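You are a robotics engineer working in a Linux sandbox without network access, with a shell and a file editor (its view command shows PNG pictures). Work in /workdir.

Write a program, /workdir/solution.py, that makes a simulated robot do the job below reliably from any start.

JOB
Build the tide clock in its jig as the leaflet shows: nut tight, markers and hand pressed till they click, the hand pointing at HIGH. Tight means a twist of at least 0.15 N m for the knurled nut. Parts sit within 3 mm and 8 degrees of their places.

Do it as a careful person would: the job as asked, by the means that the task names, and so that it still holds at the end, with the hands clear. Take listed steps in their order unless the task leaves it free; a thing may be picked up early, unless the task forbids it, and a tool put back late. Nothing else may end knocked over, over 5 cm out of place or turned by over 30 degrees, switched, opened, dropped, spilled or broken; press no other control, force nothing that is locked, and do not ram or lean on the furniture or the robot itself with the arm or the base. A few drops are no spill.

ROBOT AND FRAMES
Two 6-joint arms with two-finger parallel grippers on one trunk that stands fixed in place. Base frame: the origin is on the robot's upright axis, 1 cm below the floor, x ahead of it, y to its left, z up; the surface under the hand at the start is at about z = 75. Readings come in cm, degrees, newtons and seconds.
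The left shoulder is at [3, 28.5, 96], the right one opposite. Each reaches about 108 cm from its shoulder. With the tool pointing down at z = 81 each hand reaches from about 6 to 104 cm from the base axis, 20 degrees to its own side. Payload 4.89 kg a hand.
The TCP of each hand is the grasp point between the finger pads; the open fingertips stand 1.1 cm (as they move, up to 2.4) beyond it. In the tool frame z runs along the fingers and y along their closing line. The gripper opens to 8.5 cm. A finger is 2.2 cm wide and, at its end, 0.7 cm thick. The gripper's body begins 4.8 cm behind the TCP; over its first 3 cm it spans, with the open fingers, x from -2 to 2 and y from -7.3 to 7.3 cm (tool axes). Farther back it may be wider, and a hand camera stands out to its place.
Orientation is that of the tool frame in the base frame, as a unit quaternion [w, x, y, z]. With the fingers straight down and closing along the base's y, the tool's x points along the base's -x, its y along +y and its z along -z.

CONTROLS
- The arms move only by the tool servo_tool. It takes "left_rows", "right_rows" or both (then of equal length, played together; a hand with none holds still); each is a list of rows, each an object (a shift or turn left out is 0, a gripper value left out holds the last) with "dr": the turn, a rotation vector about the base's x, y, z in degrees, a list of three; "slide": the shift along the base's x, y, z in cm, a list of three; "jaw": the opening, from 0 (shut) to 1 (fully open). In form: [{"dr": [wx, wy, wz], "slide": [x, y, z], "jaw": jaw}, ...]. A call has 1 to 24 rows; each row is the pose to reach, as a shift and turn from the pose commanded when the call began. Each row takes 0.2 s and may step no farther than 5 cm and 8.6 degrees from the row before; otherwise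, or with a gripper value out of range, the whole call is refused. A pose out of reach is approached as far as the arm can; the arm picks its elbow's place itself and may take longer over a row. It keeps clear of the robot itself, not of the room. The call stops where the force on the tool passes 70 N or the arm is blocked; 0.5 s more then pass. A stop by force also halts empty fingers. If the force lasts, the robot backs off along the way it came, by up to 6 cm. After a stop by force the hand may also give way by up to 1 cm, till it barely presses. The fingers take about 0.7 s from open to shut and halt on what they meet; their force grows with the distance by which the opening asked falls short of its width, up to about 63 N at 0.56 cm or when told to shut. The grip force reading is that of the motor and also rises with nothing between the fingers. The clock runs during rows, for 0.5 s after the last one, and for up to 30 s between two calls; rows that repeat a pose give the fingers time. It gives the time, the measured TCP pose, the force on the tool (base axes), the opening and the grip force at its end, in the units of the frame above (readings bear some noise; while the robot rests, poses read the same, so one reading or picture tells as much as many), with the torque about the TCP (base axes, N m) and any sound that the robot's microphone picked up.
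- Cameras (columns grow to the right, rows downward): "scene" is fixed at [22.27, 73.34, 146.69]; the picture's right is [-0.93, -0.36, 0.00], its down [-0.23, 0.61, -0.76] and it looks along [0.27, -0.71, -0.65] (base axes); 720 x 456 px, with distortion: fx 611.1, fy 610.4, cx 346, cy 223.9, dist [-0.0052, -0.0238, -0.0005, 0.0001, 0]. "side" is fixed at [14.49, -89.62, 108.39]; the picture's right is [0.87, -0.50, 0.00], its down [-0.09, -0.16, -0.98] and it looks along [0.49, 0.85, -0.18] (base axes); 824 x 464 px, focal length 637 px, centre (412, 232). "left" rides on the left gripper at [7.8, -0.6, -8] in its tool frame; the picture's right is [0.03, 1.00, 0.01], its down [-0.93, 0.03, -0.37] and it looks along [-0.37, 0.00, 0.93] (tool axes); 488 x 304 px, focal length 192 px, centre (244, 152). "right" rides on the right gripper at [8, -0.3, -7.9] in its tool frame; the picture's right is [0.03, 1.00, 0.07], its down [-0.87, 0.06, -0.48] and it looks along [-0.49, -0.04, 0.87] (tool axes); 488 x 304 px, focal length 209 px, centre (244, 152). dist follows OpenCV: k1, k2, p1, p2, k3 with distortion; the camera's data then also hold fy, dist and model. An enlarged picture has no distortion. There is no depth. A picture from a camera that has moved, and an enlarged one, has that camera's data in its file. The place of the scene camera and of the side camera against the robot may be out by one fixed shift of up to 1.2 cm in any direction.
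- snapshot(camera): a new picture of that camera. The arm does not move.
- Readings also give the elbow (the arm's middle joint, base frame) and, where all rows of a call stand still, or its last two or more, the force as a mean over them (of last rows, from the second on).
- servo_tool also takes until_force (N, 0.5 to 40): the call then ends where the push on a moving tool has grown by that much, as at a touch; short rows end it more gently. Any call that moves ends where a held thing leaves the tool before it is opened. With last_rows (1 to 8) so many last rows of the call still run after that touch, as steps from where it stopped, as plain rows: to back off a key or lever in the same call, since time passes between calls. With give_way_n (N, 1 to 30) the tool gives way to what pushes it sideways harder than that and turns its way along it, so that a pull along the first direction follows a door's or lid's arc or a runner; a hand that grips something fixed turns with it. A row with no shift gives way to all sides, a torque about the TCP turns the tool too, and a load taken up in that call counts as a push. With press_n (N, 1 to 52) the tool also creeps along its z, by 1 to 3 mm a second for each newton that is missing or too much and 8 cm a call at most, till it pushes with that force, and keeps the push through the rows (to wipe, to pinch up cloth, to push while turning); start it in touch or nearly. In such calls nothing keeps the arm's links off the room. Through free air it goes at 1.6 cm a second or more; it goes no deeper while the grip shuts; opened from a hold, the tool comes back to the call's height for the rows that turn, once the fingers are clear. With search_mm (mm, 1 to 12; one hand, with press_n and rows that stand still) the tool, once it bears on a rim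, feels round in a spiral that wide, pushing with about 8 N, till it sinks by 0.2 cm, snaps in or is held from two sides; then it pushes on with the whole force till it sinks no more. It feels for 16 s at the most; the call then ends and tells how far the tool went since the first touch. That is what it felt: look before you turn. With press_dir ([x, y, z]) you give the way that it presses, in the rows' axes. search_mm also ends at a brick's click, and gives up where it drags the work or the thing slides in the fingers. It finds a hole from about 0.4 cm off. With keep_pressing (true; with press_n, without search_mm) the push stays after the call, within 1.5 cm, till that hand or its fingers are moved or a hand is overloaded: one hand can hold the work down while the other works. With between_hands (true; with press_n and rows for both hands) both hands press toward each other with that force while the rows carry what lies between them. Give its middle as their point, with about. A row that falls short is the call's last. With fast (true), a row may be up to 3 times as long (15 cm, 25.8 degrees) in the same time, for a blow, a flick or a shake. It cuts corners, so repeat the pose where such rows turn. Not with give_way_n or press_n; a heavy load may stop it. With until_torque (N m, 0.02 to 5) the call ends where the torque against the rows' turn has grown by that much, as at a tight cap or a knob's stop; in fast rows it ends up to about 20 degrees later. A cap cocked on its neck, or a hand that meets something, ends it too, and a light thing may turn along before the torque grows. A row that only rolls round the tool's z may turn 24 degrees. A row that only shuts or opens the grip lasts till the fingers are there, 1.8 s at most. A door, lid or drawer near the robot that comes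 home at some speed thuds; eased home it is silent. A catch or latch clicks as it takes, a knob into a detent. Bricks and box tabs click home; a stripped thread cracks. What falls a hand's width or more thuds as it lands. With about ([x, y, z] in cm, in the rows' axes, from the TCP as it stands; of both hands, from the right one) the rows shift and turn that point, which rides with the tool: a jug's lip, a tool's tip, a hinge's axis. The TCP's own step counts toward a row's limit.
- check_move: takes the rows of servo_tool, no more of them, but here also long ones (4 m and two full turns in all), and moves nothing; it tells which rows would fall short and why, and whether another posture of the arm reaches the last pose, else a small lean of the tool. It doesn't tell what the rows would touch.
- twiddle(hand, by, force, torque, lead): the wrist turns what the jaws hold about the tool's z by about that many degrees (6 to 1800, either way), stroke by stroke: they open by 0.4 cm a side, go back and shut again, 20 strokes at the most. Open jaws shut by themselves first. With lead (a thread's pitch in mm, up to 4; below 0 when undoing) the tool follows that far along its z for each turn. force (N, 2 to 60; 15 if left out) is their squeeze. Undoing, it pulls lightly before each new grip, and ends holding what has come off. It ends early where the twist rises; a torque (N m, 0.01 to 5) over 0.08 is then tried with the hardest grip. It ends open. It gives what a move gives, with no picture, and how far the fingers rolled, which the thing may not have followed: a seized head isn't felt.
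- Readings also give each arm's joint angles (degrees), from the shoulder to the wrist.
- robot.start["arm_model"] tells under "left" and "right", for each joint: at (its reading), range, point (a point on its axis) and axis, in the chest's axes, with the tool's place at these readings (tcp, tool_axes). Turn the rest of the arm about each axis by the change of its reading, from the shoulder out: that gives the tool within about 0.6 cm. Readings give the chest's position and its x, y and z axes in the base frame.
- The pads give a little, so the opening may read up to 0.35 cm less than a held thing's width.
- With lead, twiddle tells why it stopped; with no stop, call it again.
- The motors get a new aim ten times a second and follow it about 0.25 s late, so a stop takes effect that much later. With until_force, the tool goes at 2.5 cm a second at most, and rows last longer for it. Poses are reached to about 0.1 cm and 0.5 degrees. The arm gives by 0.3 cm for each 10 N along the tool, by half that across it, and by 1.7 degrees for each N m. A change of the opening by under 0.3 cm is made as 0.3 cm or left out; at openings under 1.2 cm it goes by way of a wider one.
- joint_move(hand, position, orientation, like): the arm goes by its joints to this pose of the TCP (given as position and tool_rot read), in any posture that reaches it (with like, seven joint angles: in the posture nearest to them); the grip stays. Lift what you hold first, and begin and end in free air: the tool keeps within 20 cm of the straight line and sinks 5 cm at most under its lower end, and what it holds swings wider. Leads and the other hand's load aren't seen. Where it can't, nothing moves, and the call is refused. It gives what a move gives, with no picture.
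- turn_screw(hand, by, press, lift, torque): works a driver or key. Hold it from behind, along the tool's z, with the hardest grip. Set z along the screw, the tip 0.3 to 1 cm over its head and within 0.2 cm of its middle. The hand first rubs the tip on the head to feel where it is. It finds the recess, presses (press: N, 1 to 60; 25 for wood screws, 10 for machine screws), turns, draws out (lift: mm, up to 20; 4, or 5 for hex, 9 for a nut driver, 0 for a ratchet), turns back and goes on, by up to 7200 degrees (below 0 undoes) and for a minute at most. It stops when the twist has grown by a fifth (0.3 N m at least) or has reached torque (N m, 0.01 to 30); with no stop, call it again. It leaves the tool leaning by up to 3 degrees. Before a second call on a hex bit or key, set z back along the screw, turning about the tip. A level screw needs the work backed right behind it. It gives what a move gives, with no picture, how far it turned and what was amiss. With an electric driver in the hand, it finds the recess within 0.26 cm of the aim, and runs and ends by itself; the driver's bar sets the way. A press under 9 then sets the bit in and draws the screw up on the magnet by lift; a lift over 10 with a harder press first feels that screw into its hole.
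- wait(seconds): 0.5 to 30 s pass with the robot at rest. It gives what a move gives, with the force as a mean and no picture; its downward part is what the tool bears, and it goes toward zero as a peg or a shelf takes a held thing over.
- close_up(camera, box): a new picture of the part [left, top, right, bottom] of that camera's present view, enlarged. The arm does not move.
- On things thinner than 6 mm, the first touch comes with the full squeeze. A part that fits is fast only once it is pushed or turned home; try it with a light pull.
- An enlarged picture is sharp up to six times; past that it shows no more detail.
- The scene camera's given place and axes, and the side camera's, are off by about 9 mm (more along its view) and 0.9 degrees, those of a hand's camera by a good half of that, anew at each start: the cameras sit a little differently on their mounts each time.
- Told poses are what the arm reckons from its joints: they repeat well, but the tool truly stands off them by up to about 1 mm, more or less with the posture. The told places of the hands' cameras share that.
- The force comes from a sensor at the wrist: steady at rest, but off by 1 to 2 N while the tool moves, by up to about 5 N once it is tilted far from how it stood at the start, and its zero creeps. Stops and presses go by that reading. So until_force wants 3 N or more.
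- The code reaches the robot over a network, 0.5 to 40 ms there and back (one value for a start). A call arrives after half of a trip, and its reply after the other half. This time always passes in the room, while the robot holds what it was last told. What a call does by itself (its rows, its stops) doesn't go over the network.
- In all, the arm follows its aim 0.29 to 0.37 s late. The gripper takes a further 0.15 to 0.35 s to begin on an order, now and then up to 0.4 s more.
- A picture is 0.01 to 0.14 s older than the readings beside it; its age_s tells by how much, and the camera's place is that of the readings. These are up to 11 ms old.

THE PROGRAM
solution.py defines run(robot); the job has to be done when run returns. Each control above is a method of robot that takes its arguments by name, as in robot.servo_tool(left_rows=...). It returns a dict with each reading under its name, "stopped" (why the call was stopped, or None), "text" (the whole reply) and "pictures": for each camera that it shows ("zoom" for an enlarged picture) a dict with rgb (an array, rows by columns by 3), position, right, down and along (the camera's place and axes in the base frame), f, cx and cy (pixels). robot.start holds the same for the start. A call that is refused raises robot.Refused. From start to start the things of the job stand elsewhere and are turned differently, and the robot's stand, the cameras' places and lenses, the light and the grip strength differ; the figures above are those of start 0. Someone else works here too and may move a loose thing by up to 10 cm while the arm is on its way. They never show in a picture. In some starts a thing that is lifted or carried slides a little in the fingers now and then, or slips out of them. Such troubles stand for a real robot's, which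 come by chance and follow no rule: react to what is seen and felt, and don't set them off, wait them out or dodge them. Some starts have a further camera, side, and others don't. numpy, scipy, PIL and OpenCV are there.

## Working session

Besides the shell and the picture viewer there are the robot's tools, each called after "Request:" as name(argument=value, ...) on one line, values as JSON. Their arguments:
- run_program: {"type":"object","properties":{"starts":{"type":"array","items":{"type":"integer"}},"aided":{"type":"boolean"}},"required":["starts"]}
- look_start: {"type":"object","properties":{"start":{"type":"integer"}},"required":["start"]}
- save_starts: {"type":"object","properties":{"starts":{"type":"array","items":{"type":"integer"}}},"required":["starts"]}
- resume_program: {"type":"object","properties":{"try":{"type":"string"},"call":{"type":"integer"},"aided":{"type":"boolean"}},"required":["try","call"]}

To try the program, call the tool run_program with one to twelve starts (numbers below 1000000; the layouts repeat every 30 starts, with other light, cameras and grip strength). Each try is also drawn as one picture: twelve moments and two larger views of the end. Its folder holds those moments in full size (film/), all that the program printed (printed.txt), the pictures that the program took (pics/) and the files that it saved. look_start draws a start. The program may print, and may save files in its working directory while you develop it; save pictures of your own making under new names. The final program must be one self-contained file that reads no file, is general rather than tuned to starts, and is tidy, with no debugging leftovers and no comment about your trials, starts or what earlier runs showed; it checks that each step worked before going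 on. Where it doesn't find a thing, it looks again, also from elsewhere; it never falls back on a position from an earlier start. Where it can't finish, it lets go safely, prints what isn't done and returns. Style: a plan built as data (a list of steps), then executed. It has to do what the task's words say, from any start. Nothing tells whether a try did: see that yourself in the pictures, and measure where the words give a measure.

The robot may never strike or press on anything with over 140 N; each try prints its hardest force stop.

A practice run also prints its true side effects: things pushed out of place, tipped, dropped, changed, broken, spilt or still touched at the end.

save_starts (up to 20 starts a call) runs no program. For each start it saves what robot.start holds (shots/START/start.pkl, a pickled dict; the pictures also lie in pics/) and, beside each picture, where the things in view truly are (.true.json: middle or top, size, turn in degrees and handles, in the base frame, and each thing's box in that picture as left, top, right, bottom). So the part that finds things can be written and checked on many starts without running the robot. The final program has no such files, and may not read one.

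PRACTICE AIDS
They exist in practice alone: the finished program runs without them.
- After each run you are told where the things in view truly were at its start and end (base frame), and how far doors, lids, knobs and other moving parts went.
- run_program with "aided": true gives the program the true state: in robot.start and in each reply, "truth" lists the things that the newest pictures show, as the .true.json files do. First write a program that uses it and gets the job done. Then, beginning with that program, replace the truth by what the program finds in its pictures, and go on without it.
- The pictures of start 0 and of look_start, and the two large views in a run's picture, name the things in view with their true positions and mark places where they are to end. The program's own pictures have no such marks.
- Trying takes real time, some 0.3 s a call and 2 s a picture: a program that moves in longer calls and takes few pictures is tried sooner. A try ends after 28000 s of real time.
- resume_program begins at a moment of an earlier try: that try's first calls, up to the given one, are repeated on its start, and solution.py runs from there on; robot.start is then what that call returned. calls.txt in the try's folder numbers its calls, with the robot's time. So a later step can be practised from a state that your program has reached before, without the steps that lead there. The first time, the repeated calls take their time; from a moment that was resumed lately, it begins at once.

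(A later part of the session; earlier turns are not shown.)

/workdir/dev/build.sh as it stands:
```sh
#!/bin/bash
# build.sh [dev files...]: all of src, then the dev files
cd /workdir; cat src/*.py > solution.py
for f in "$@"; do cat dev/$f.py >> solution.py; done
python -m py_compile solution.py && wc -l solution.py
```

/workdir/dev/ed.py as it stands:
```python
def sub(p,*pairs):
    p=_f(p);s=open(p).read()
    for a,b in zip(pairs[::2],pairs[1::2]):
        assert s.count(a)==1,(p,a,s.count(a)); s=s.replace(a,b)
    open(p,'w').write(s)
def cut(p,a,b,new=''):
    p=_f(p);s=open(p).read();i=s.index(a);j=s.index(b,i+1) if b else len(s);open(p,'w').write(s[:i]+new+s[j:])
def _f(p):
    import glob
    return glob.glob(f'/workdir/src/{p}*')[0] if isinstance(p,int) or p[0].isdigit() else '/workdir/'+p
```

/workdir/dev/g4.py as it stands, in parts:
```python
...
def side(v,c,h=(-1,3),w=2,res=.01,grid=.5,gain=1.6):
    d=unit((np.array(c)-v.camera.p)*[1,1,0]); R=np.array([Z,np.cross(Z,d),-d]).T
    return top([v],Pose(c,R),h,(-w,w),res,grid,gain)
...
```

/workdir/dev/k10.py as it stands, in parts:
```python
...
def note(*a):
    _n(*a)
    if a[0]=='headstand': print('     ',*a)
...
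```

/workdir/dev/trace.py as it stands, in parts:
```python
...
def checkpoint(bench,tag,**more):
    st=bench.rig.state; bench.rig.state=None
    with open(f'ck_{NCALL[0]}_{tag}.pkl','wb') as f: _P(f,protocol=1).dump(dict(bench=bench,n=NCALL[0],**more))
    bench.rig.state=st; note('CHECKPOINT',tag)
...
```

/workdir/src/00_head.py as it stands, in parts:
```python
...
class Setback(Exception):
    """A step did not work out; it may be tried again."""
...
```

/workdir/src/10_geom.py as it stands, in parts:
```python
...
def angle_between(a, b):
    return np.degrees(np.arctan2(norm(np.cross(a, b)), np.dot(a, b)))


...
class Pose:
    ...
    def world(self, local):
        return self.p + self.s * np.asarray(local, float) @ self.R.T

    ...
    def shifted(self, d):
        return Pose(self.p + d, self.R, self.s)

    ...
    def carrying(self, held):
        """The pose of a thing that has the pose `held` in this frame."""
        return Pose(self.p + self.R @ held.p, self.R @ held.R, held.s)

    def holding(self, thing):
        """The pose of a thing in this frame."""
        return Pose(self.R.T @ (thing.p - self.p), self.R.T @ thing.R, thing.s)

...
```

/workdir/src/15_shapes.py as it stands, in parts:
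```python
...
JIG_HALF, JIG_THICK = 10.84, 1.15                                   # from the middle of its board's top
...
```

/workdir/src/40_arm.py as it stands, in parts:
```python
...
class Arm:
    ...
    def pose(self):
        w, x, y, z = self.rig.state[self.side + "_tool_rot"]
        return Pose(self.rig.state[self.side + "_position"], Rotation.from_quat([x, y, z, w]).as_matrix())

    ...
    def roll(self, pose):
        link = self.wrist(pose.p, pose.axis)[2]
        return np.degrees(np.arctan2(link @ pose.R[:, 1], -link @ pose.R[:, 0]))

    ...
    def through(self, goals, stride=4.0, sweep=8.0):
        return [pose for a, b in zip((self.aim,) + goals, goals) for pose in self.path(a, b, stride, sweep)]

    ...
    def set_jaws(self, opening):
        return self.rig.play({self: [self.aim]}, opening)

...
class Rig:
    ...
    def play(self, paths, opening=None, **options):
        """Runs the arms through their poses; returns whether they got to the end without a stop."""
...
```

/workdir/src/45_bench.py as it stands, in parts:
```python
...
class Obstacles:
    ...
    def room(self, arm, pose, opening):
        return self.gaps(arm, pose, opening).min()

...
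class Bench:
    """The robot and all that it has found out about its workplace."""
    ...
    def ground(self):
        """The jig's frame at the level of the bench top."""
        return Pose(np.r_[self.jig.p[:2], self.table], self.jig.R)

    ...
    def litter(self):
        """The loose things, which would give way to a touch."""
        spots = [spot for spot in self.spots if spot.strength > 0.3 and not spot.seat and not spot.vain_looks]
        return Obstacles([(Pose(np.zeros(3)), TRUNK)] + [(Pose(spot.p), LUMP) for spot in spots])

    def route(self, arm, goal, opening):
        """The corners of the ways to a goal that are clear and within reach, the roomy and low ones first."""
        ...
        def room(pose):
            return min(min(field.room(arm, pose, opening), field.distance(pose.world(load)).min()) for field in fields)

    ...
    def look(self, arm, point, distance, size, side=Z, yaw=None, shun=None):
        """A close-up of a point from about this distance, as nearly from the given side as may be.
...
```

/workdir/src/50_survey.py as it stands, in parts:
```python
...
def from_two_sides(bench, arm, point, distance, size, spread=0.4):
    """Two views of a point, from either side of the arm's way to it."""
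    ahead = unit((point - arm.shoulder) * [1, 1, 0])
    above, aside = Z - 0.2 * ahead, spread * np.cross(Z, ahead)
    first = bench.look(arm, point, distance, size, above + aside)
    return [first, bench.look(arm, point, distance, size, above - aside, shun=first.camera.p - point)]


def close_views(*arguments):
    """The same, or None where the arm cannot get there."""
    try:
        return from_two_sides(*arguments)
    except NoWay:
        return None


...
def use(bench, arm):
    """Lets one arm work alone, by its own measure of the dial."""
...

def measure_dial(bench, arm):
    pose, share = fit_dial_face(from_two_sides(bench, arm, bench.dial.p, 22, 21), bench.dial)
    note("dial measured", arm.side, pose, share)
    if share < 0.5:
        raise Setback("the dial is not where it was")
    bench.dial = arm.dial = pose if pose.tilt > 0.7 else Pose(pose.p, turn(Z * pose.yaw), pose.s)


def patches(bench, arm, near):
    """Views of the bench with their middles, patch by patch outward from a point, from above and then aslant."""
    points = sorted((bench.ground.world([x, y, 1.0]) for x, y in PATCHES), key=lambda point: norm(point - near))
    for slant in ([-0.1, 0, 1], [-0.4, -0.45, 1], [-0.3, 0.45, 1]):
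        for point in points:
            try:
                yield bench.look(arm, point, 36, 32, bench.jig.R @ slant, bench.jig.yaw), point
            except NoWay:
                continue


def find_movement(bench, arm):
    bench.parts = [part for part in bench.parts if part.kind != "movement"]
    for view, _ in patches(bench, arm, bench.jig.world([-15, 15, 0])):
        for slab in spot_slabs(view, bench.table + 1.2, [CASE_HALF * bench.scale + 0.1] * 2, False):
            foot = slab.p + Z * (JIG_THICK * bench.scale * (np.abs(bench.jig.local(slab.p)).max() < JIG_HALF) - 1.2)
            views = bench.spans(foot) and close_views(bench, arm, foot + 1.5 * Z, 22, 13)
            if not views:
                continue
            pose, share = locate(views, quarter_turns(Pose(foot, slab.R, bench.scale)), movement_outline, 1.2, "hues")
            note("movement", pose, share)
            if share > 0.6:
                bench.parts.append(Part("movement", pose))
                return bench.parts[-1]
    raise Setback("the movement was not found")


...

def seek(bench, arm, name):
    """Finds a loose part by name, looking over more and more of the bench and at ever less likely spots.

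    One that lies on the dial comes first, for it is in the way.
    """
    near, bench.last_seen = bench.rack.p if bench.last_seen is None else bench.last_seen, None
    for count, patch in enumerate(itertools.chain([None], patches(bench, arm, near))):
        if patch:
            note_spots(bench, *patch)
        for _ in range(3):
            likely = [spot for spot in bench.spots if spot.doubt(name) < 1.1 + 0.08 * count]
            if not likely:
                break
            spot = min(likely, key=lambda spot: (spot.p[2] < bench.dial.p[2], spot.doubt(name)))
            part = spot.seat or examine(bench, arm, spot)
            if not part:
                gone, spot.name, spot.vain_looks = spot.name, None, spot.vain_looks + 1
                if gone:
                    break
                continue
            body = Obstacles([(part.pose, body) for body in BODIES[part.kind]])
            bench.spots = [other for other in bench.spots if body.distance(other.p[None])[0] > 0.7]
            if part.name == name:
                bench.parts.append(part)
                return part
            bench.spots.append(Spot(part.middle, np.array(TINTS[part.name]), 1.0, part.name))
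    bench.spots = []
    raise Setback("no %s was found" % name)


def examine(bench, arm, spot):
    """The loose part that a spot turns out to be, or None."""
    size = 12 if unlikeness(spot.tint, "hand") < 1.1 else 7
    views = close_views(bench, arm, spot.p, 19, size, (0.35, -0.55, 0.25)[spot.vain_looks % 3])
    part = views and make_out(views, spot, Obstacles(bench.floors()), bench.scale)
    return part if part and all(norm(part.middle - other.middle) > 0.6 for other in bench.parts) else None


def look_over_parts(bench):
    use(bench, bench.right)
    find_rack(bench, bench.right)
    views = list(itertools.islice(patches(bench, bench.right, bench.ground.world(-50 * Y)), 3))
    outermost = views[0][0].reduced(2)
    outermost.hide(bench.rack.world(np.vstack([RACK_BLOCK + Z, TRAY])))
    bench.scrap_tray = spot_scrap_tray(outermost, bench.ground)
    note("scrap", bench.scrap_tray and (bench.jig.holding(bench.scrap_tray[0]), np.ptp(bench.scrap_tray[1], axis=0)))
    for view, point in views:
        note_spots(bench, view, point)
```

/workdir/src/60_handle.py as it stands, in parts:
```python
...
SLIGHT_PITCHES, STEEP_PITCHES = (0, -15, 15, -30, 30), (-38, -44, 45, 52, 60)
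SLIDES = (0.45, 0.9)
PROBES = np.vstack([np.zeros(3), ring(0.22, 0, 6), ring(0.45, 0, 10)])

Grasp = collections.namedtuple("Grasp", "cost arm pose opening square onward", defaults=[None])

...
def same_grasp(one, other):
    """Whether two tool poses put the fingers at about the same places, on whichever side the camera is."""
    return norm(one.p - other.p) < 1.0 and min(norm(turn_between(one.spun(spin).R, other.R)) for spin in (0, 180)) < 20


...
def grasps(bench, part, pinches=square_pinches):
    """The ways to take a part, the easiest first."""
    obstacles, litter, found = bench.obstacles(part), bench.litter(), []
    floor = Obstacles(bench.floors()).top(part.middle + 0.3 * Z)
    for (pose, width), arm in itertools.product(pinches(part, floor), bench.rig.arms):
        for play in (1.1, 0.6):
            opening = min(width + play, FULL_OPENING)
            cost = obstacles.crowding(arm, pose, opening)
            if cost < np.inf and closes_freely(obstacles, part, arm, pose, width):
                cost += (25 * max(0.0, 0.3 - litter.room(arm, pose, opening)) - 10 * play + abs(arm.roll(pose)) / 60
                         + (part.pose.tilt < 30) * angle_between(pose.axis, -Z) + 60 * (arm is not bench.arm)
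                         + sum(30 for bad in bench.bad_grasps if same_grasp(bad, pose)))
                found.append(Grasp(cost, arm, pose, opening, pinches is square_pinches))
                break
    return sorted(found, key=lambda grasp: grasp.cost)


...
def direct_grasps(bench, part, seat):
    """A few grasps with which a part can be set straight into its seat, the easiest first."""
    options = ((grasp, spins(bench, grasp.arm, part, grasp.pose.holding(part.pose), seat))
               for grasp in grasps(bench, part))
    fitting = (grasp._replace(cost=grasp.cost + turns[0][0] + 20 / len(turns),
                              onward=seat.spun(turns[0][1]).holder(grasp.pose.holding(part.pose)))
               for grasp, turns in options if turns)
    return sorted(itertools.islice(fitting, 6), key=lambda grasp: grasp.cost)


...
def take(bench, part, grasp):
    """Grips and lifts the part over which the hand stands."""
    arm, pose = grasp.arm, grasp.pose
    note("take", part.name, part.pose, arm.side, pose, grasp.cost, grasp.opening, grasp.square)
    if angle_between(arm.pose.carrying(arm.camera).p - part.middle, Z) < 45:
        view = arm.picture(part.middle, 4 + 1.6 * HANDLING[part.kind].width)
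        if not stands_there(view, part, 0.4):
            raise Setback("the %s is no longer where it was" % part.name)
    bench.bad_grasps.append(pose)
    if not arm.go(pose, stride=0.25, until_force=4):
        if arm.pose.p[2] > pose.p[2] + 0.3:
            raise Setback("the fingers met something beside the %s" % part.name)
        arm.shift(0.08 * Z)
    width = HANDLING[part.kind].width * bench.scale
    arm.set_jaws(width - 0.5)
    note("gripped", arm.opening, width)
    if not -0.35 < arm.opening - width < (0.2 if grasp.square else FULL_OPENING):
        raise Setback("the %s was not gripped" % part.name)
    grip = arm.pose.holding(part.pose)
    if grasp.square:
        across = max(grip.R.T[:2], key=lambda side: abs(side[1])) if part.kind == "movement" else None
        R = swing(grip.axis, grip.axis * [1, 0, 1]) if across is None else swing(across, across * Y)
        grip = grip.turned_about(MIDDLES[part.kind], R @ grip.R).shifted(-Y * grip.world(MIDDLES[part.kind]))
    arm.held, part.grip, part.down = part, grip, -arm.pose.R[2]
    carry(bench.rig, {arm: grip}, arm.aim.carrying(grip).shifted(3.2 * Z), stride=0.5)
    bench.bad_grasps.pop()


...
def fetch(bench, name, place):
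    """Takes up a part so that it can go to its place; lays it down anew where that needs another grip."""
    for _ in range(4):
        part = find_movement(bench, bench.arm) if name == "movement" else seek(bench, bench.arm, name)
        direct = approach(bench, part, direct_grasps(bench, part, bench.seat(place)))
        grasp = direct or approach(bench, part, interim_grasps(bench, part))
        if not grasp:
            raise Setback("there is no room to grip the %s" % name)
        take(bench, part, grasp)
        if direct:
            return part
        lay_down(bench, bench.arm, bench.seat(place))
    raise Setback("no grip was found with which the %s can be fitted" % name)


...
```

```bash
cd /workdir; rm -rf src_bak039; cp -r src src_bak039; cd dev; cat > /tmp/e1.py <<'E'
from ed import *
sub(50,'''def measure_dial(bench, arm):''','''def arm_for(bench, point):
    """The arm at work, or else the other one where a point lies beyond the jig on its side."""
    if bench.arm.sign * (point - bench.jig.p)[1] < -JIG_HALF:
        use(bench, bench.left if bench.arm is bench.right else bench.right)
    return bench.arm


def measure_dial(bench, arm):''',
'def patches(bench, arm, near):','def patches(bench, near):',
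'yield bench.look(arm, point, 36, 32,','yield bench.look(arm_for(bench, point), point, 36, 32,',
'def find_movement(bench, arm):','def find_movement(bench):',
'patches(bench, arm, bench.jig.world([-15, 15, 0]))','patches(bench, bench.jig.world([-15, 15, 0]))',
'close_views(bench, arm, foot + 1.5 * Z, 22, 13)','close_views(bench, foot + 1.5 * Z, 22, 13)',
'''def close_views(*arguments):
    """The same, or None where the arm cannot get there."""
    try:
        return from_two_sides(*arguments)''','''def close_views(bench, point, *framing):
    """The same by the handier arm, or None where it cannot get there."""
    try:
        return from_two_sides(bench, arm_for(bench, point), point, *framing)''',
'def seek(bench, arm, name):','def seek(bench, name):',
'patches(bench, arm, near)))','patches(bench, near)))',
'spot.seat or examine(bench, arm, spot)','spot.seat or examine(bench, spot)',
'def examine(bench, arm, spot):','def examine(bench, spot):',
'close_views(bench, arm, spot.p, 19','close_views(bench, spot.p, 19',
'patches(bench, bench.right, bench.ground.world(-50 * Y))','patches(bench, bench.ground.world(-50 * Y))')
sub(60,'''find_movement(bench, bench.arm) if name == "movement" else seek(bench, bench.arm, name)
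''','''find_movement(bench) if name == "movement" else seek(bench, name)
        arm_for(bench, part.middle)
''',
'"cost arm pose opening square onward"','"cost risk arm pose opening square onward"',
'''                cost += (25 * max(0.0, 0.3 - litter.room(arm, pose, opening)) - 10 * play + abs(arm.roll(pose)) / 60
                         + (part.pose.tilt < 30) * angle_between(pose.axis, -Z) + 60 * (arm is not bench.arm)
                         + sum(30 for bad in bench.bad_grasps if same_grasp(bad, pose)))
                found.append(Grasp(cost, arm, pose, opening, pinches is square_pinches))
''','''                risk = (25 * max(0.0, 0.3 - litter.room(arm, pose, opening))
                        + sum(FAILED_GRASP for bad in bench.bad_grasps if same_grasp(bad, pose)))
                cost += (risk - 10 * play + abs(arm.roll(pose)) / 60 + 60 * (arm is not bench.arm)
                         + (part.pose.tilt < 30) * angle_between(pose.axis, -Z))
                found.append(Grasp(cost, risk, arm, pose, opening, pinches is square_pinches))
''',
'''               for grasp in grasps(bench, part))
''','''               for grasp in grasps(bench, part) if grasp.risk <= FAILED_GRASP)
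''',
'SLIDES = (0.45, 0.9)\n','SLIDES = (0.45, 0.9)\nFAILED_GRASP = 30.0\n',
'grasp.cost, grasp.opening, grasp.square)','grasp.cost, grasp.opening, grasp.square, grasp.risk)')
E
PYTHONPATH=. python /tmp/e1.py; grep -n "seek(\|patches(\|examine(\|find_movement(\|close_views(" ../src/*.py stress.py; python final.py; cat stress.py
```

```text
../src/50_survey.py:84:def close_views(bench, point, *framing):
../src/50_survey.py:181:def patches(bench, near):
../src/50_survey.py:192:def find_movement(bench):
../src/50_survey.py:194:    for view, _ in patches(bench, bench.jig.world([-15, 15, 0])):
../src/50_survey.py:197:            views = bench.spans(foot) and close_views(bench, foot + 1.5 * Z, 22, 13)
../src/50_survey.py:260:def seek(bench, name):
../src/50_survey.py:266:    for count, patch in enumerate(itertools.chain([None], patches(bench, near))):
../src/50_survey.py:274:            part = spot.seat or examine(bench, spot)
../src/50_survey.py:290:def examine(bench, spot):
../src/50_survey.py:293:    views = close_views(bench, spot.p, 19, size, (0.35, -0.55, 0.25)[spot.vain_looks % 3])
../src/50_survey.py:301:    views = list(itertools.islice(patches(bench, bench.ground.world(-50 * Y)), 3))
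../src/60_handle.py:300:        part = find_movement(bench) if name == "movement" else seek(bench, name)
undefined set()
unused method hues
 unused method darkness
set() 2373 lines

# ---- dev stress: emulate drops and slides
import sys as _sys
_RNG=[None]; _DONE=set()
def _rng(bench):
    if _RNG[0] is None: _RNG[0]=np.random.default_rng(int(abs(bench.jig.p[0])*1000))
    return _RNG[0]
_DROPS={'nut':(0.3,1.0),'white marker':(0.85,1.0),'hand':(0.1,1.0),'brown marker':(0.1,0.9),'green marker':(0.6,1.0)}
_SLID={'blue marker','aqua marker','green marker','hand','nut','movement'}
_hover=Bench.hover
def _hover2(self,arm,poses,height,opening=None):
    p=arm.held
    if p and p.name in _DROPS and p.name not in _DONE and _sys._getframe(1).f_code.co_name=='bring':
        _DONE.add(p.name)
        goal=poses[0].shifted(height*Z)
        corners=next(self.route(arm,goal,arm.opening))
        way=arm.through(corners,2.0)
        f=_rng(self).uniform(*_DROPS[p.name])
        way=way[:max(1,int(f*len(way)))]
        self.rig.play({arm:way+way[-1:]})
        w=arm.opening
        arm.set_jaws(w+0.7);arm.set_jaws(w-0.5)
        note('DROPPED',p.name,f,arm.pose)
        raise Setback('dropped')
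    return _hover(self,arm,poses,height,opening)
Bench.hover=_hover2
_take=take;_stands=stands_there
def take(bench,part,grasp):
    global stands_there
    if part.name in _SLID and grasp.onward and _rng(bench).random()<0.6:
        s=_rng(bench).uniform(0.3,0.52)
        note('SLIDE',part.name,s)
        part.pose=part.pose.shifted(s*Z);grasp=grasp._replace(pose=grasp.pose.shifted(s*Z))
        stands_there=lambda *a:True
    try: return _take(bench,part,grasp)
    finally: stands_there=_stands
```

```bash
cd /workdir; grep -l "left the tool" runs/*/log.txt; for f in $(grep -l "left the tool" runs/*/log.txt); do echo == $f; grep -n -B14 "left the tool" $f | grep -E "take|left the tool" | cut -c1-210; done; python - <<'E'
import glob,re
for f in sorted(glob.glob('/workdir/runs/0[123]*/log.txt')):
    if f.split('/')[-2][:3] in ('030','033','035','031','032','034'): continue
    k=0
    for l in open(f):
        if ' take ' in l: k+=1
        m=re.match(r'#(\d+) regauge (.*?) \[(.*?)\] (\S+) (\S+)',l)
        if m:
            v=[float(x) for x in m[3].split()]
            if sum(x*x for x in v)**.5>0.33: print(f.split('/')[-2],'lift',k,l.strip())
E
```

```text
runs/019_start32/log.txt
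runs/020_start32/log.txt
runs/025_start56/log.txt
runs/030_start67/log.txt
runs/031_start64/log.txt
runs/032_start64/log.txt
runs/033_start67/log.txt
runs/035_start61/log.txt
runs/035_start70/log.txt
runs/039_start84/log.txt
== runs/019_start32/log.txt
423-#356 take aqua marker <[44.99 -0.5  74.44] yaw-163.9 tilt90.0 s1.0635> right <[45.36 -0.89 76.6 ] yaw121.1 tilt155.0 s1.0000> 34.850 3.083 False
431:#363   . t636.8   R[45.38 -0.96 77.87] F[-0.7 -0.6  0.7] T[ 0.07 -0.12 -0.07] w0.0 g0.0 {'stopped': 'stopped in row 3 (right hand): the held thing left the tool'}
== runs/020_start32/log.txt
51-#58 take movement <[29.28 33.49 73.53] yaw178.0 tilt0.0> left <[29.57 33.48 76.47] axis178 tilt165.0> 12.520 6.968 True
58:#64   . t69.7   L[32.35 30.45 83.56] F[ 0.1 -0.8  0.8] T[ 0.12 -0.01 -0.04] w5.34 g0.2 {'stopped': 'stopped in row 5 (left hand): the held thing left the tool'}
== runs/025_start56/log.txt
218-#199 take nut <[ 53.37 -14.37  73.91] yaw0.0 tilt0.0> right <[ 53.37 -14.37  76.48] yaw-165.0 tilt180.0> -0.072 3.306 True
224:#203   . t271.1   R[ 53.37 -14.33  79.26] F[ 0.  -0.7 -0.4] T[ 0.11 -0.01  0.  ] w1.83 g0.8 {'stopped': 'stopped in row 7 (right hand): the held thing left the tool'}
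== runs/030_start67/log.txt
52-#59 take movement <[39.88 25.98 73.7 ] yaw-127.2 tilt0.0> left <[39.88 25.98 76.52] yaw142.8 tilt180.0> 19.461 7.001 True
58:#64   . t70.6   L[52.28 15.6  87.34] F[-0.3 -0.5 -0.5] T[ 0.04 -0.05  0.01] w5.52 g0.0 {'stopped': 'stopped in row 17 (left hand): the held thing left the tool'}
73-#81 take movement <[55.89 14.81 75.27] yaw-12.1 tilt0.0> left <[55.89 14.81 78.06] yaw167.9 tilt180.0> 17.018 6.912 True
79-#84 SETBACK set the movement into the jig Setback('the movement was not gripped') fit_movement bring fetch take take
80:#85   . t95.1   L[56.04 14.85 78.52] F[-0.1 -1.   2.9] T[ 0.1  -0.05  0.02] w5.47 g0.3 {'stopped': 'stopped in row 1 (left hand): the held thing left the tool'}
== runs/031_start64/log.txt
67:#284   . t400.1   R[ 57.86 -15.97  77.43] F[-0.3  0.1 -0.1] T[-0.04 -0.03 -0.01] w1.48 g0.0 {'stopped': 'stopped in row 4 (right hand): the held thing left the tool'}
84:#301   . t421.5   R[ 57.68 -16.03  77.48] F[-0.6 -0.3 -0.3] T[ 0.03 -0.07 -0.01] w0.0 g0.0 {'stopped': 'stopped in row 4 (right hand): the held thing left the tool'}
101:#318   . t447.5   R[ 57.66 -15.57  77.06] F[-0.9  0.5  1.7] T[-0.02 -0.13  0.03] w1.78 g0.1 {'stopped': 'stopped in row 1 (right hand): the held thing left the tool'}
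120:#337   . t471.3   R[ 57.69 -15.84  77.58] F[-1.3 -0.7  0.3] T[ 0.05 -0.13  0.04] w1.59 g0.0 {'stopped': 'stopped in row 3 (right hand): the held thing left the tool'}
== runs/032_start64/log.txt
96:#320 !!  . t451.3   R[ 57.71 -15.99  77.13] F[0.1 0.7 0.2] T[-0.12  0.01 -0.02] w2.0 g1.3 {'stopped': 'stopped in row 16 (right hand): the held thing left the tool', 'stops so far': '1, the hardest at 70 N'}
111:#336 !!  . t473.9   R[ 57.76 -15.93  76.89] F[0.3 0.5 0.1] T[-0.03  0.05  0.01] w1.66 g0.1 {'stopped': 'stopped in row 15 (right hand): the held thing left the tool', 'stops so far': '1, the hardest at 70 N
126:#352 !!  . t494.2   R[ 56.94 -15.42  77.17] F[-2.2 -1.3 -0.4] T[ 0.05 -0.21  0.2 ] w2.04 g0.4 {'stopped': 'stopped in row 7 (right hand): the held thing left the tool', 'stops so far': '1, the hardest at 70
141:#368 !!  . t515.5   R[ 57.26 -15.81  76.89] F[-2.4 -0.3 -0.5] T[-0.06 -0.24  0.13] w1.85 g0.0 {'stopped': 'stopped in row 11 (right hand): the held thing left the tool', 'stops so far': '1, the hardest at 7
== runs/033_start67/log.txt
52-#59 take movement <[39.87 25.98 73.66] yaw-127.2 tilt0.0> left <[39.87 25.98 76.47] yaw142.8 tilt180.0> 19.722 7.015 True
58:#65   . t67.8   L[42.79 23.63 83.4 ] F[-0.3 -0.2  0.1] T[ 0.01 -0.04  0.01] w5.47 g0.0 {'stopped': 'stopped in row 4 (left hand): the held thing left the tool'}
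== runs/035_start61/log.txt
275-#246 take nut <[ 55.04 -10.4   79.3 ] yaw0.0 tilt0.0> right <[ 55.04 -10.4   81.91] yaw-165.0 tilt180.0> -0.416 3.462 True
281:#250   . t320.9   R[ 55.04 -10.37  85.08] F[0. 0. 0.] T[ 0.02  0.03 -0.04] w1.79 g0.1 {'stopped': 'stopped in row 8 (right hand): the held thing left the tool'}
== runs/035_start70/log.txt
275-#245 take nut <[56.71 -4.93 74.13] yaw-0.0 tilt0.0> right <[56.71 -4.93 76.72] yaw-90.0 tilt180.0> 5.714 3.349 True
281:#249   . t321.1   R[56.73 -4.89 79.98] F[0.6 0.4 0.1] T[-0.04  0.08 -0.04] w1.76 g0.1 {'stopped': 'stopped in row 8 (right hand): the held thing left the tool'}
716-#621 take aqua marker <[ 57.62 -34.7   75.4 ] axis91 tilt90.0> left <[ 57.59 -32.79  77.13] axis-89 tilt142.0> 10.460 2.838 True
728:#630   . t983.2   L[55.9  3.  80.7] F[-1.4 -0.1 -0.5] T[ 0.06 -0.11 -0.12] w1.25 g0.2 {'stopped': 'stopped in row 5 (left hand): the held thing left the tool'}
== runs/039_start84/log.txt
51-#59 take movement <[33.   24.17 74.56] yaw-88.6 tilt0.0> left <[33.   24.17 77.26] yaw91.4 tilt180.0> 20.413 6.497 True
58:#65   . t69.9   L[37.72 20.59 84.23] F[0.  0.4 0. ] T[-0.07  0.01  0.  ] w4.92 g0.1 {'stopped': 'stopped in row 5 (left hand): the held thing left the tool'}
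036_start78 lift 11 #457 regauge green marker [-0.2  -0.02  0.29] 1.011 0.894
036_start78 lift 18 #649 regauge hand [-0.05 -0.33  0.4 ] 0.955 0.837
```

```bash
cd /workdir; cat > dev/stressm.py <<'E'

# ---- dev stress: emulate a drop of the movement
import sys as _sys
_STOP=1
_DONE=set()
_hover=Bench.hover
def _hover2(self,arm,poses,height,opening=None):
    p=arm.held
    if p and p.name=='movement' and p.name not in _DONE and _sys._getframe(1).f_code.co_name=='bring':
        _DONE.add(p.name)
        goal=poses[0].shifted(height*Z)
        corners=next(self.route(arm,goal,arm.opening))
        way=arm.through(corners)
        f=np.random.default_rng(int(self.rig.robot.start['left_position'][0]*100)).uniform(0.25,0.95)
        way=way[:max(1,int(f*len(way)))]
        self.rig.play({arm:way+way[-1:]})
        w=arm.opening
        arm.set_jaws(w+0.7);arm.set_jaws(w-0.5)
        note('DROPPED',p.name,f,arm.pose,self.jig.holding(arm.pose.carrying(p.grip)))
        checkpoint(self,'d',steps=[],k=0)
        raise Setback('dropped')
    return _hover(self,arm,poses,height,opening)
Bench.hover=_hover2
E
dev/build.sh trace full stressm; cat dev/res.sh; cat dev/p.py
```

```text
2494 solution.py
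#!/bin/bash
# res.sh RUNDIR K [STOP] [extra dev files]: build a program that resumes at step K
cd /workdir; f=$(ls runs/$1/ck_*_$2.pkl | tail -1); dev/build.sh trace full "${@:4}" >/dev/null
echo "_BLOB='$(base64 -w0 $f)'" >> solution.py; echo "_STOP=${3:-99}" >> solution.py; echo $f
"p.py RUN COLS callno... : montage of pictures by call number"
import sys;sys.path.insert(0,'/workdir/dev')
from util import *
B=bycall(sys.argv[1]);ims=[]
for a in sys.argv[3:]:
  for n in range(int(a.split(':')[0]),int(a.split(':')[-1])+1):
    if n in B:
        im=np.array(Image.open(B[n]).convert('RGB'))
        if im.shape[1]==488: im=im[::-1,::-1].copy()
        cv2.putText(im,str(n),(3,18),0,.6,(255,255,0),2); ims.append(im)
c=int(sys.argv[2]); w=min(488,1400//c)
mont(ims,c,'/workdir/v/m.png',size=(w,w*304//488))
```

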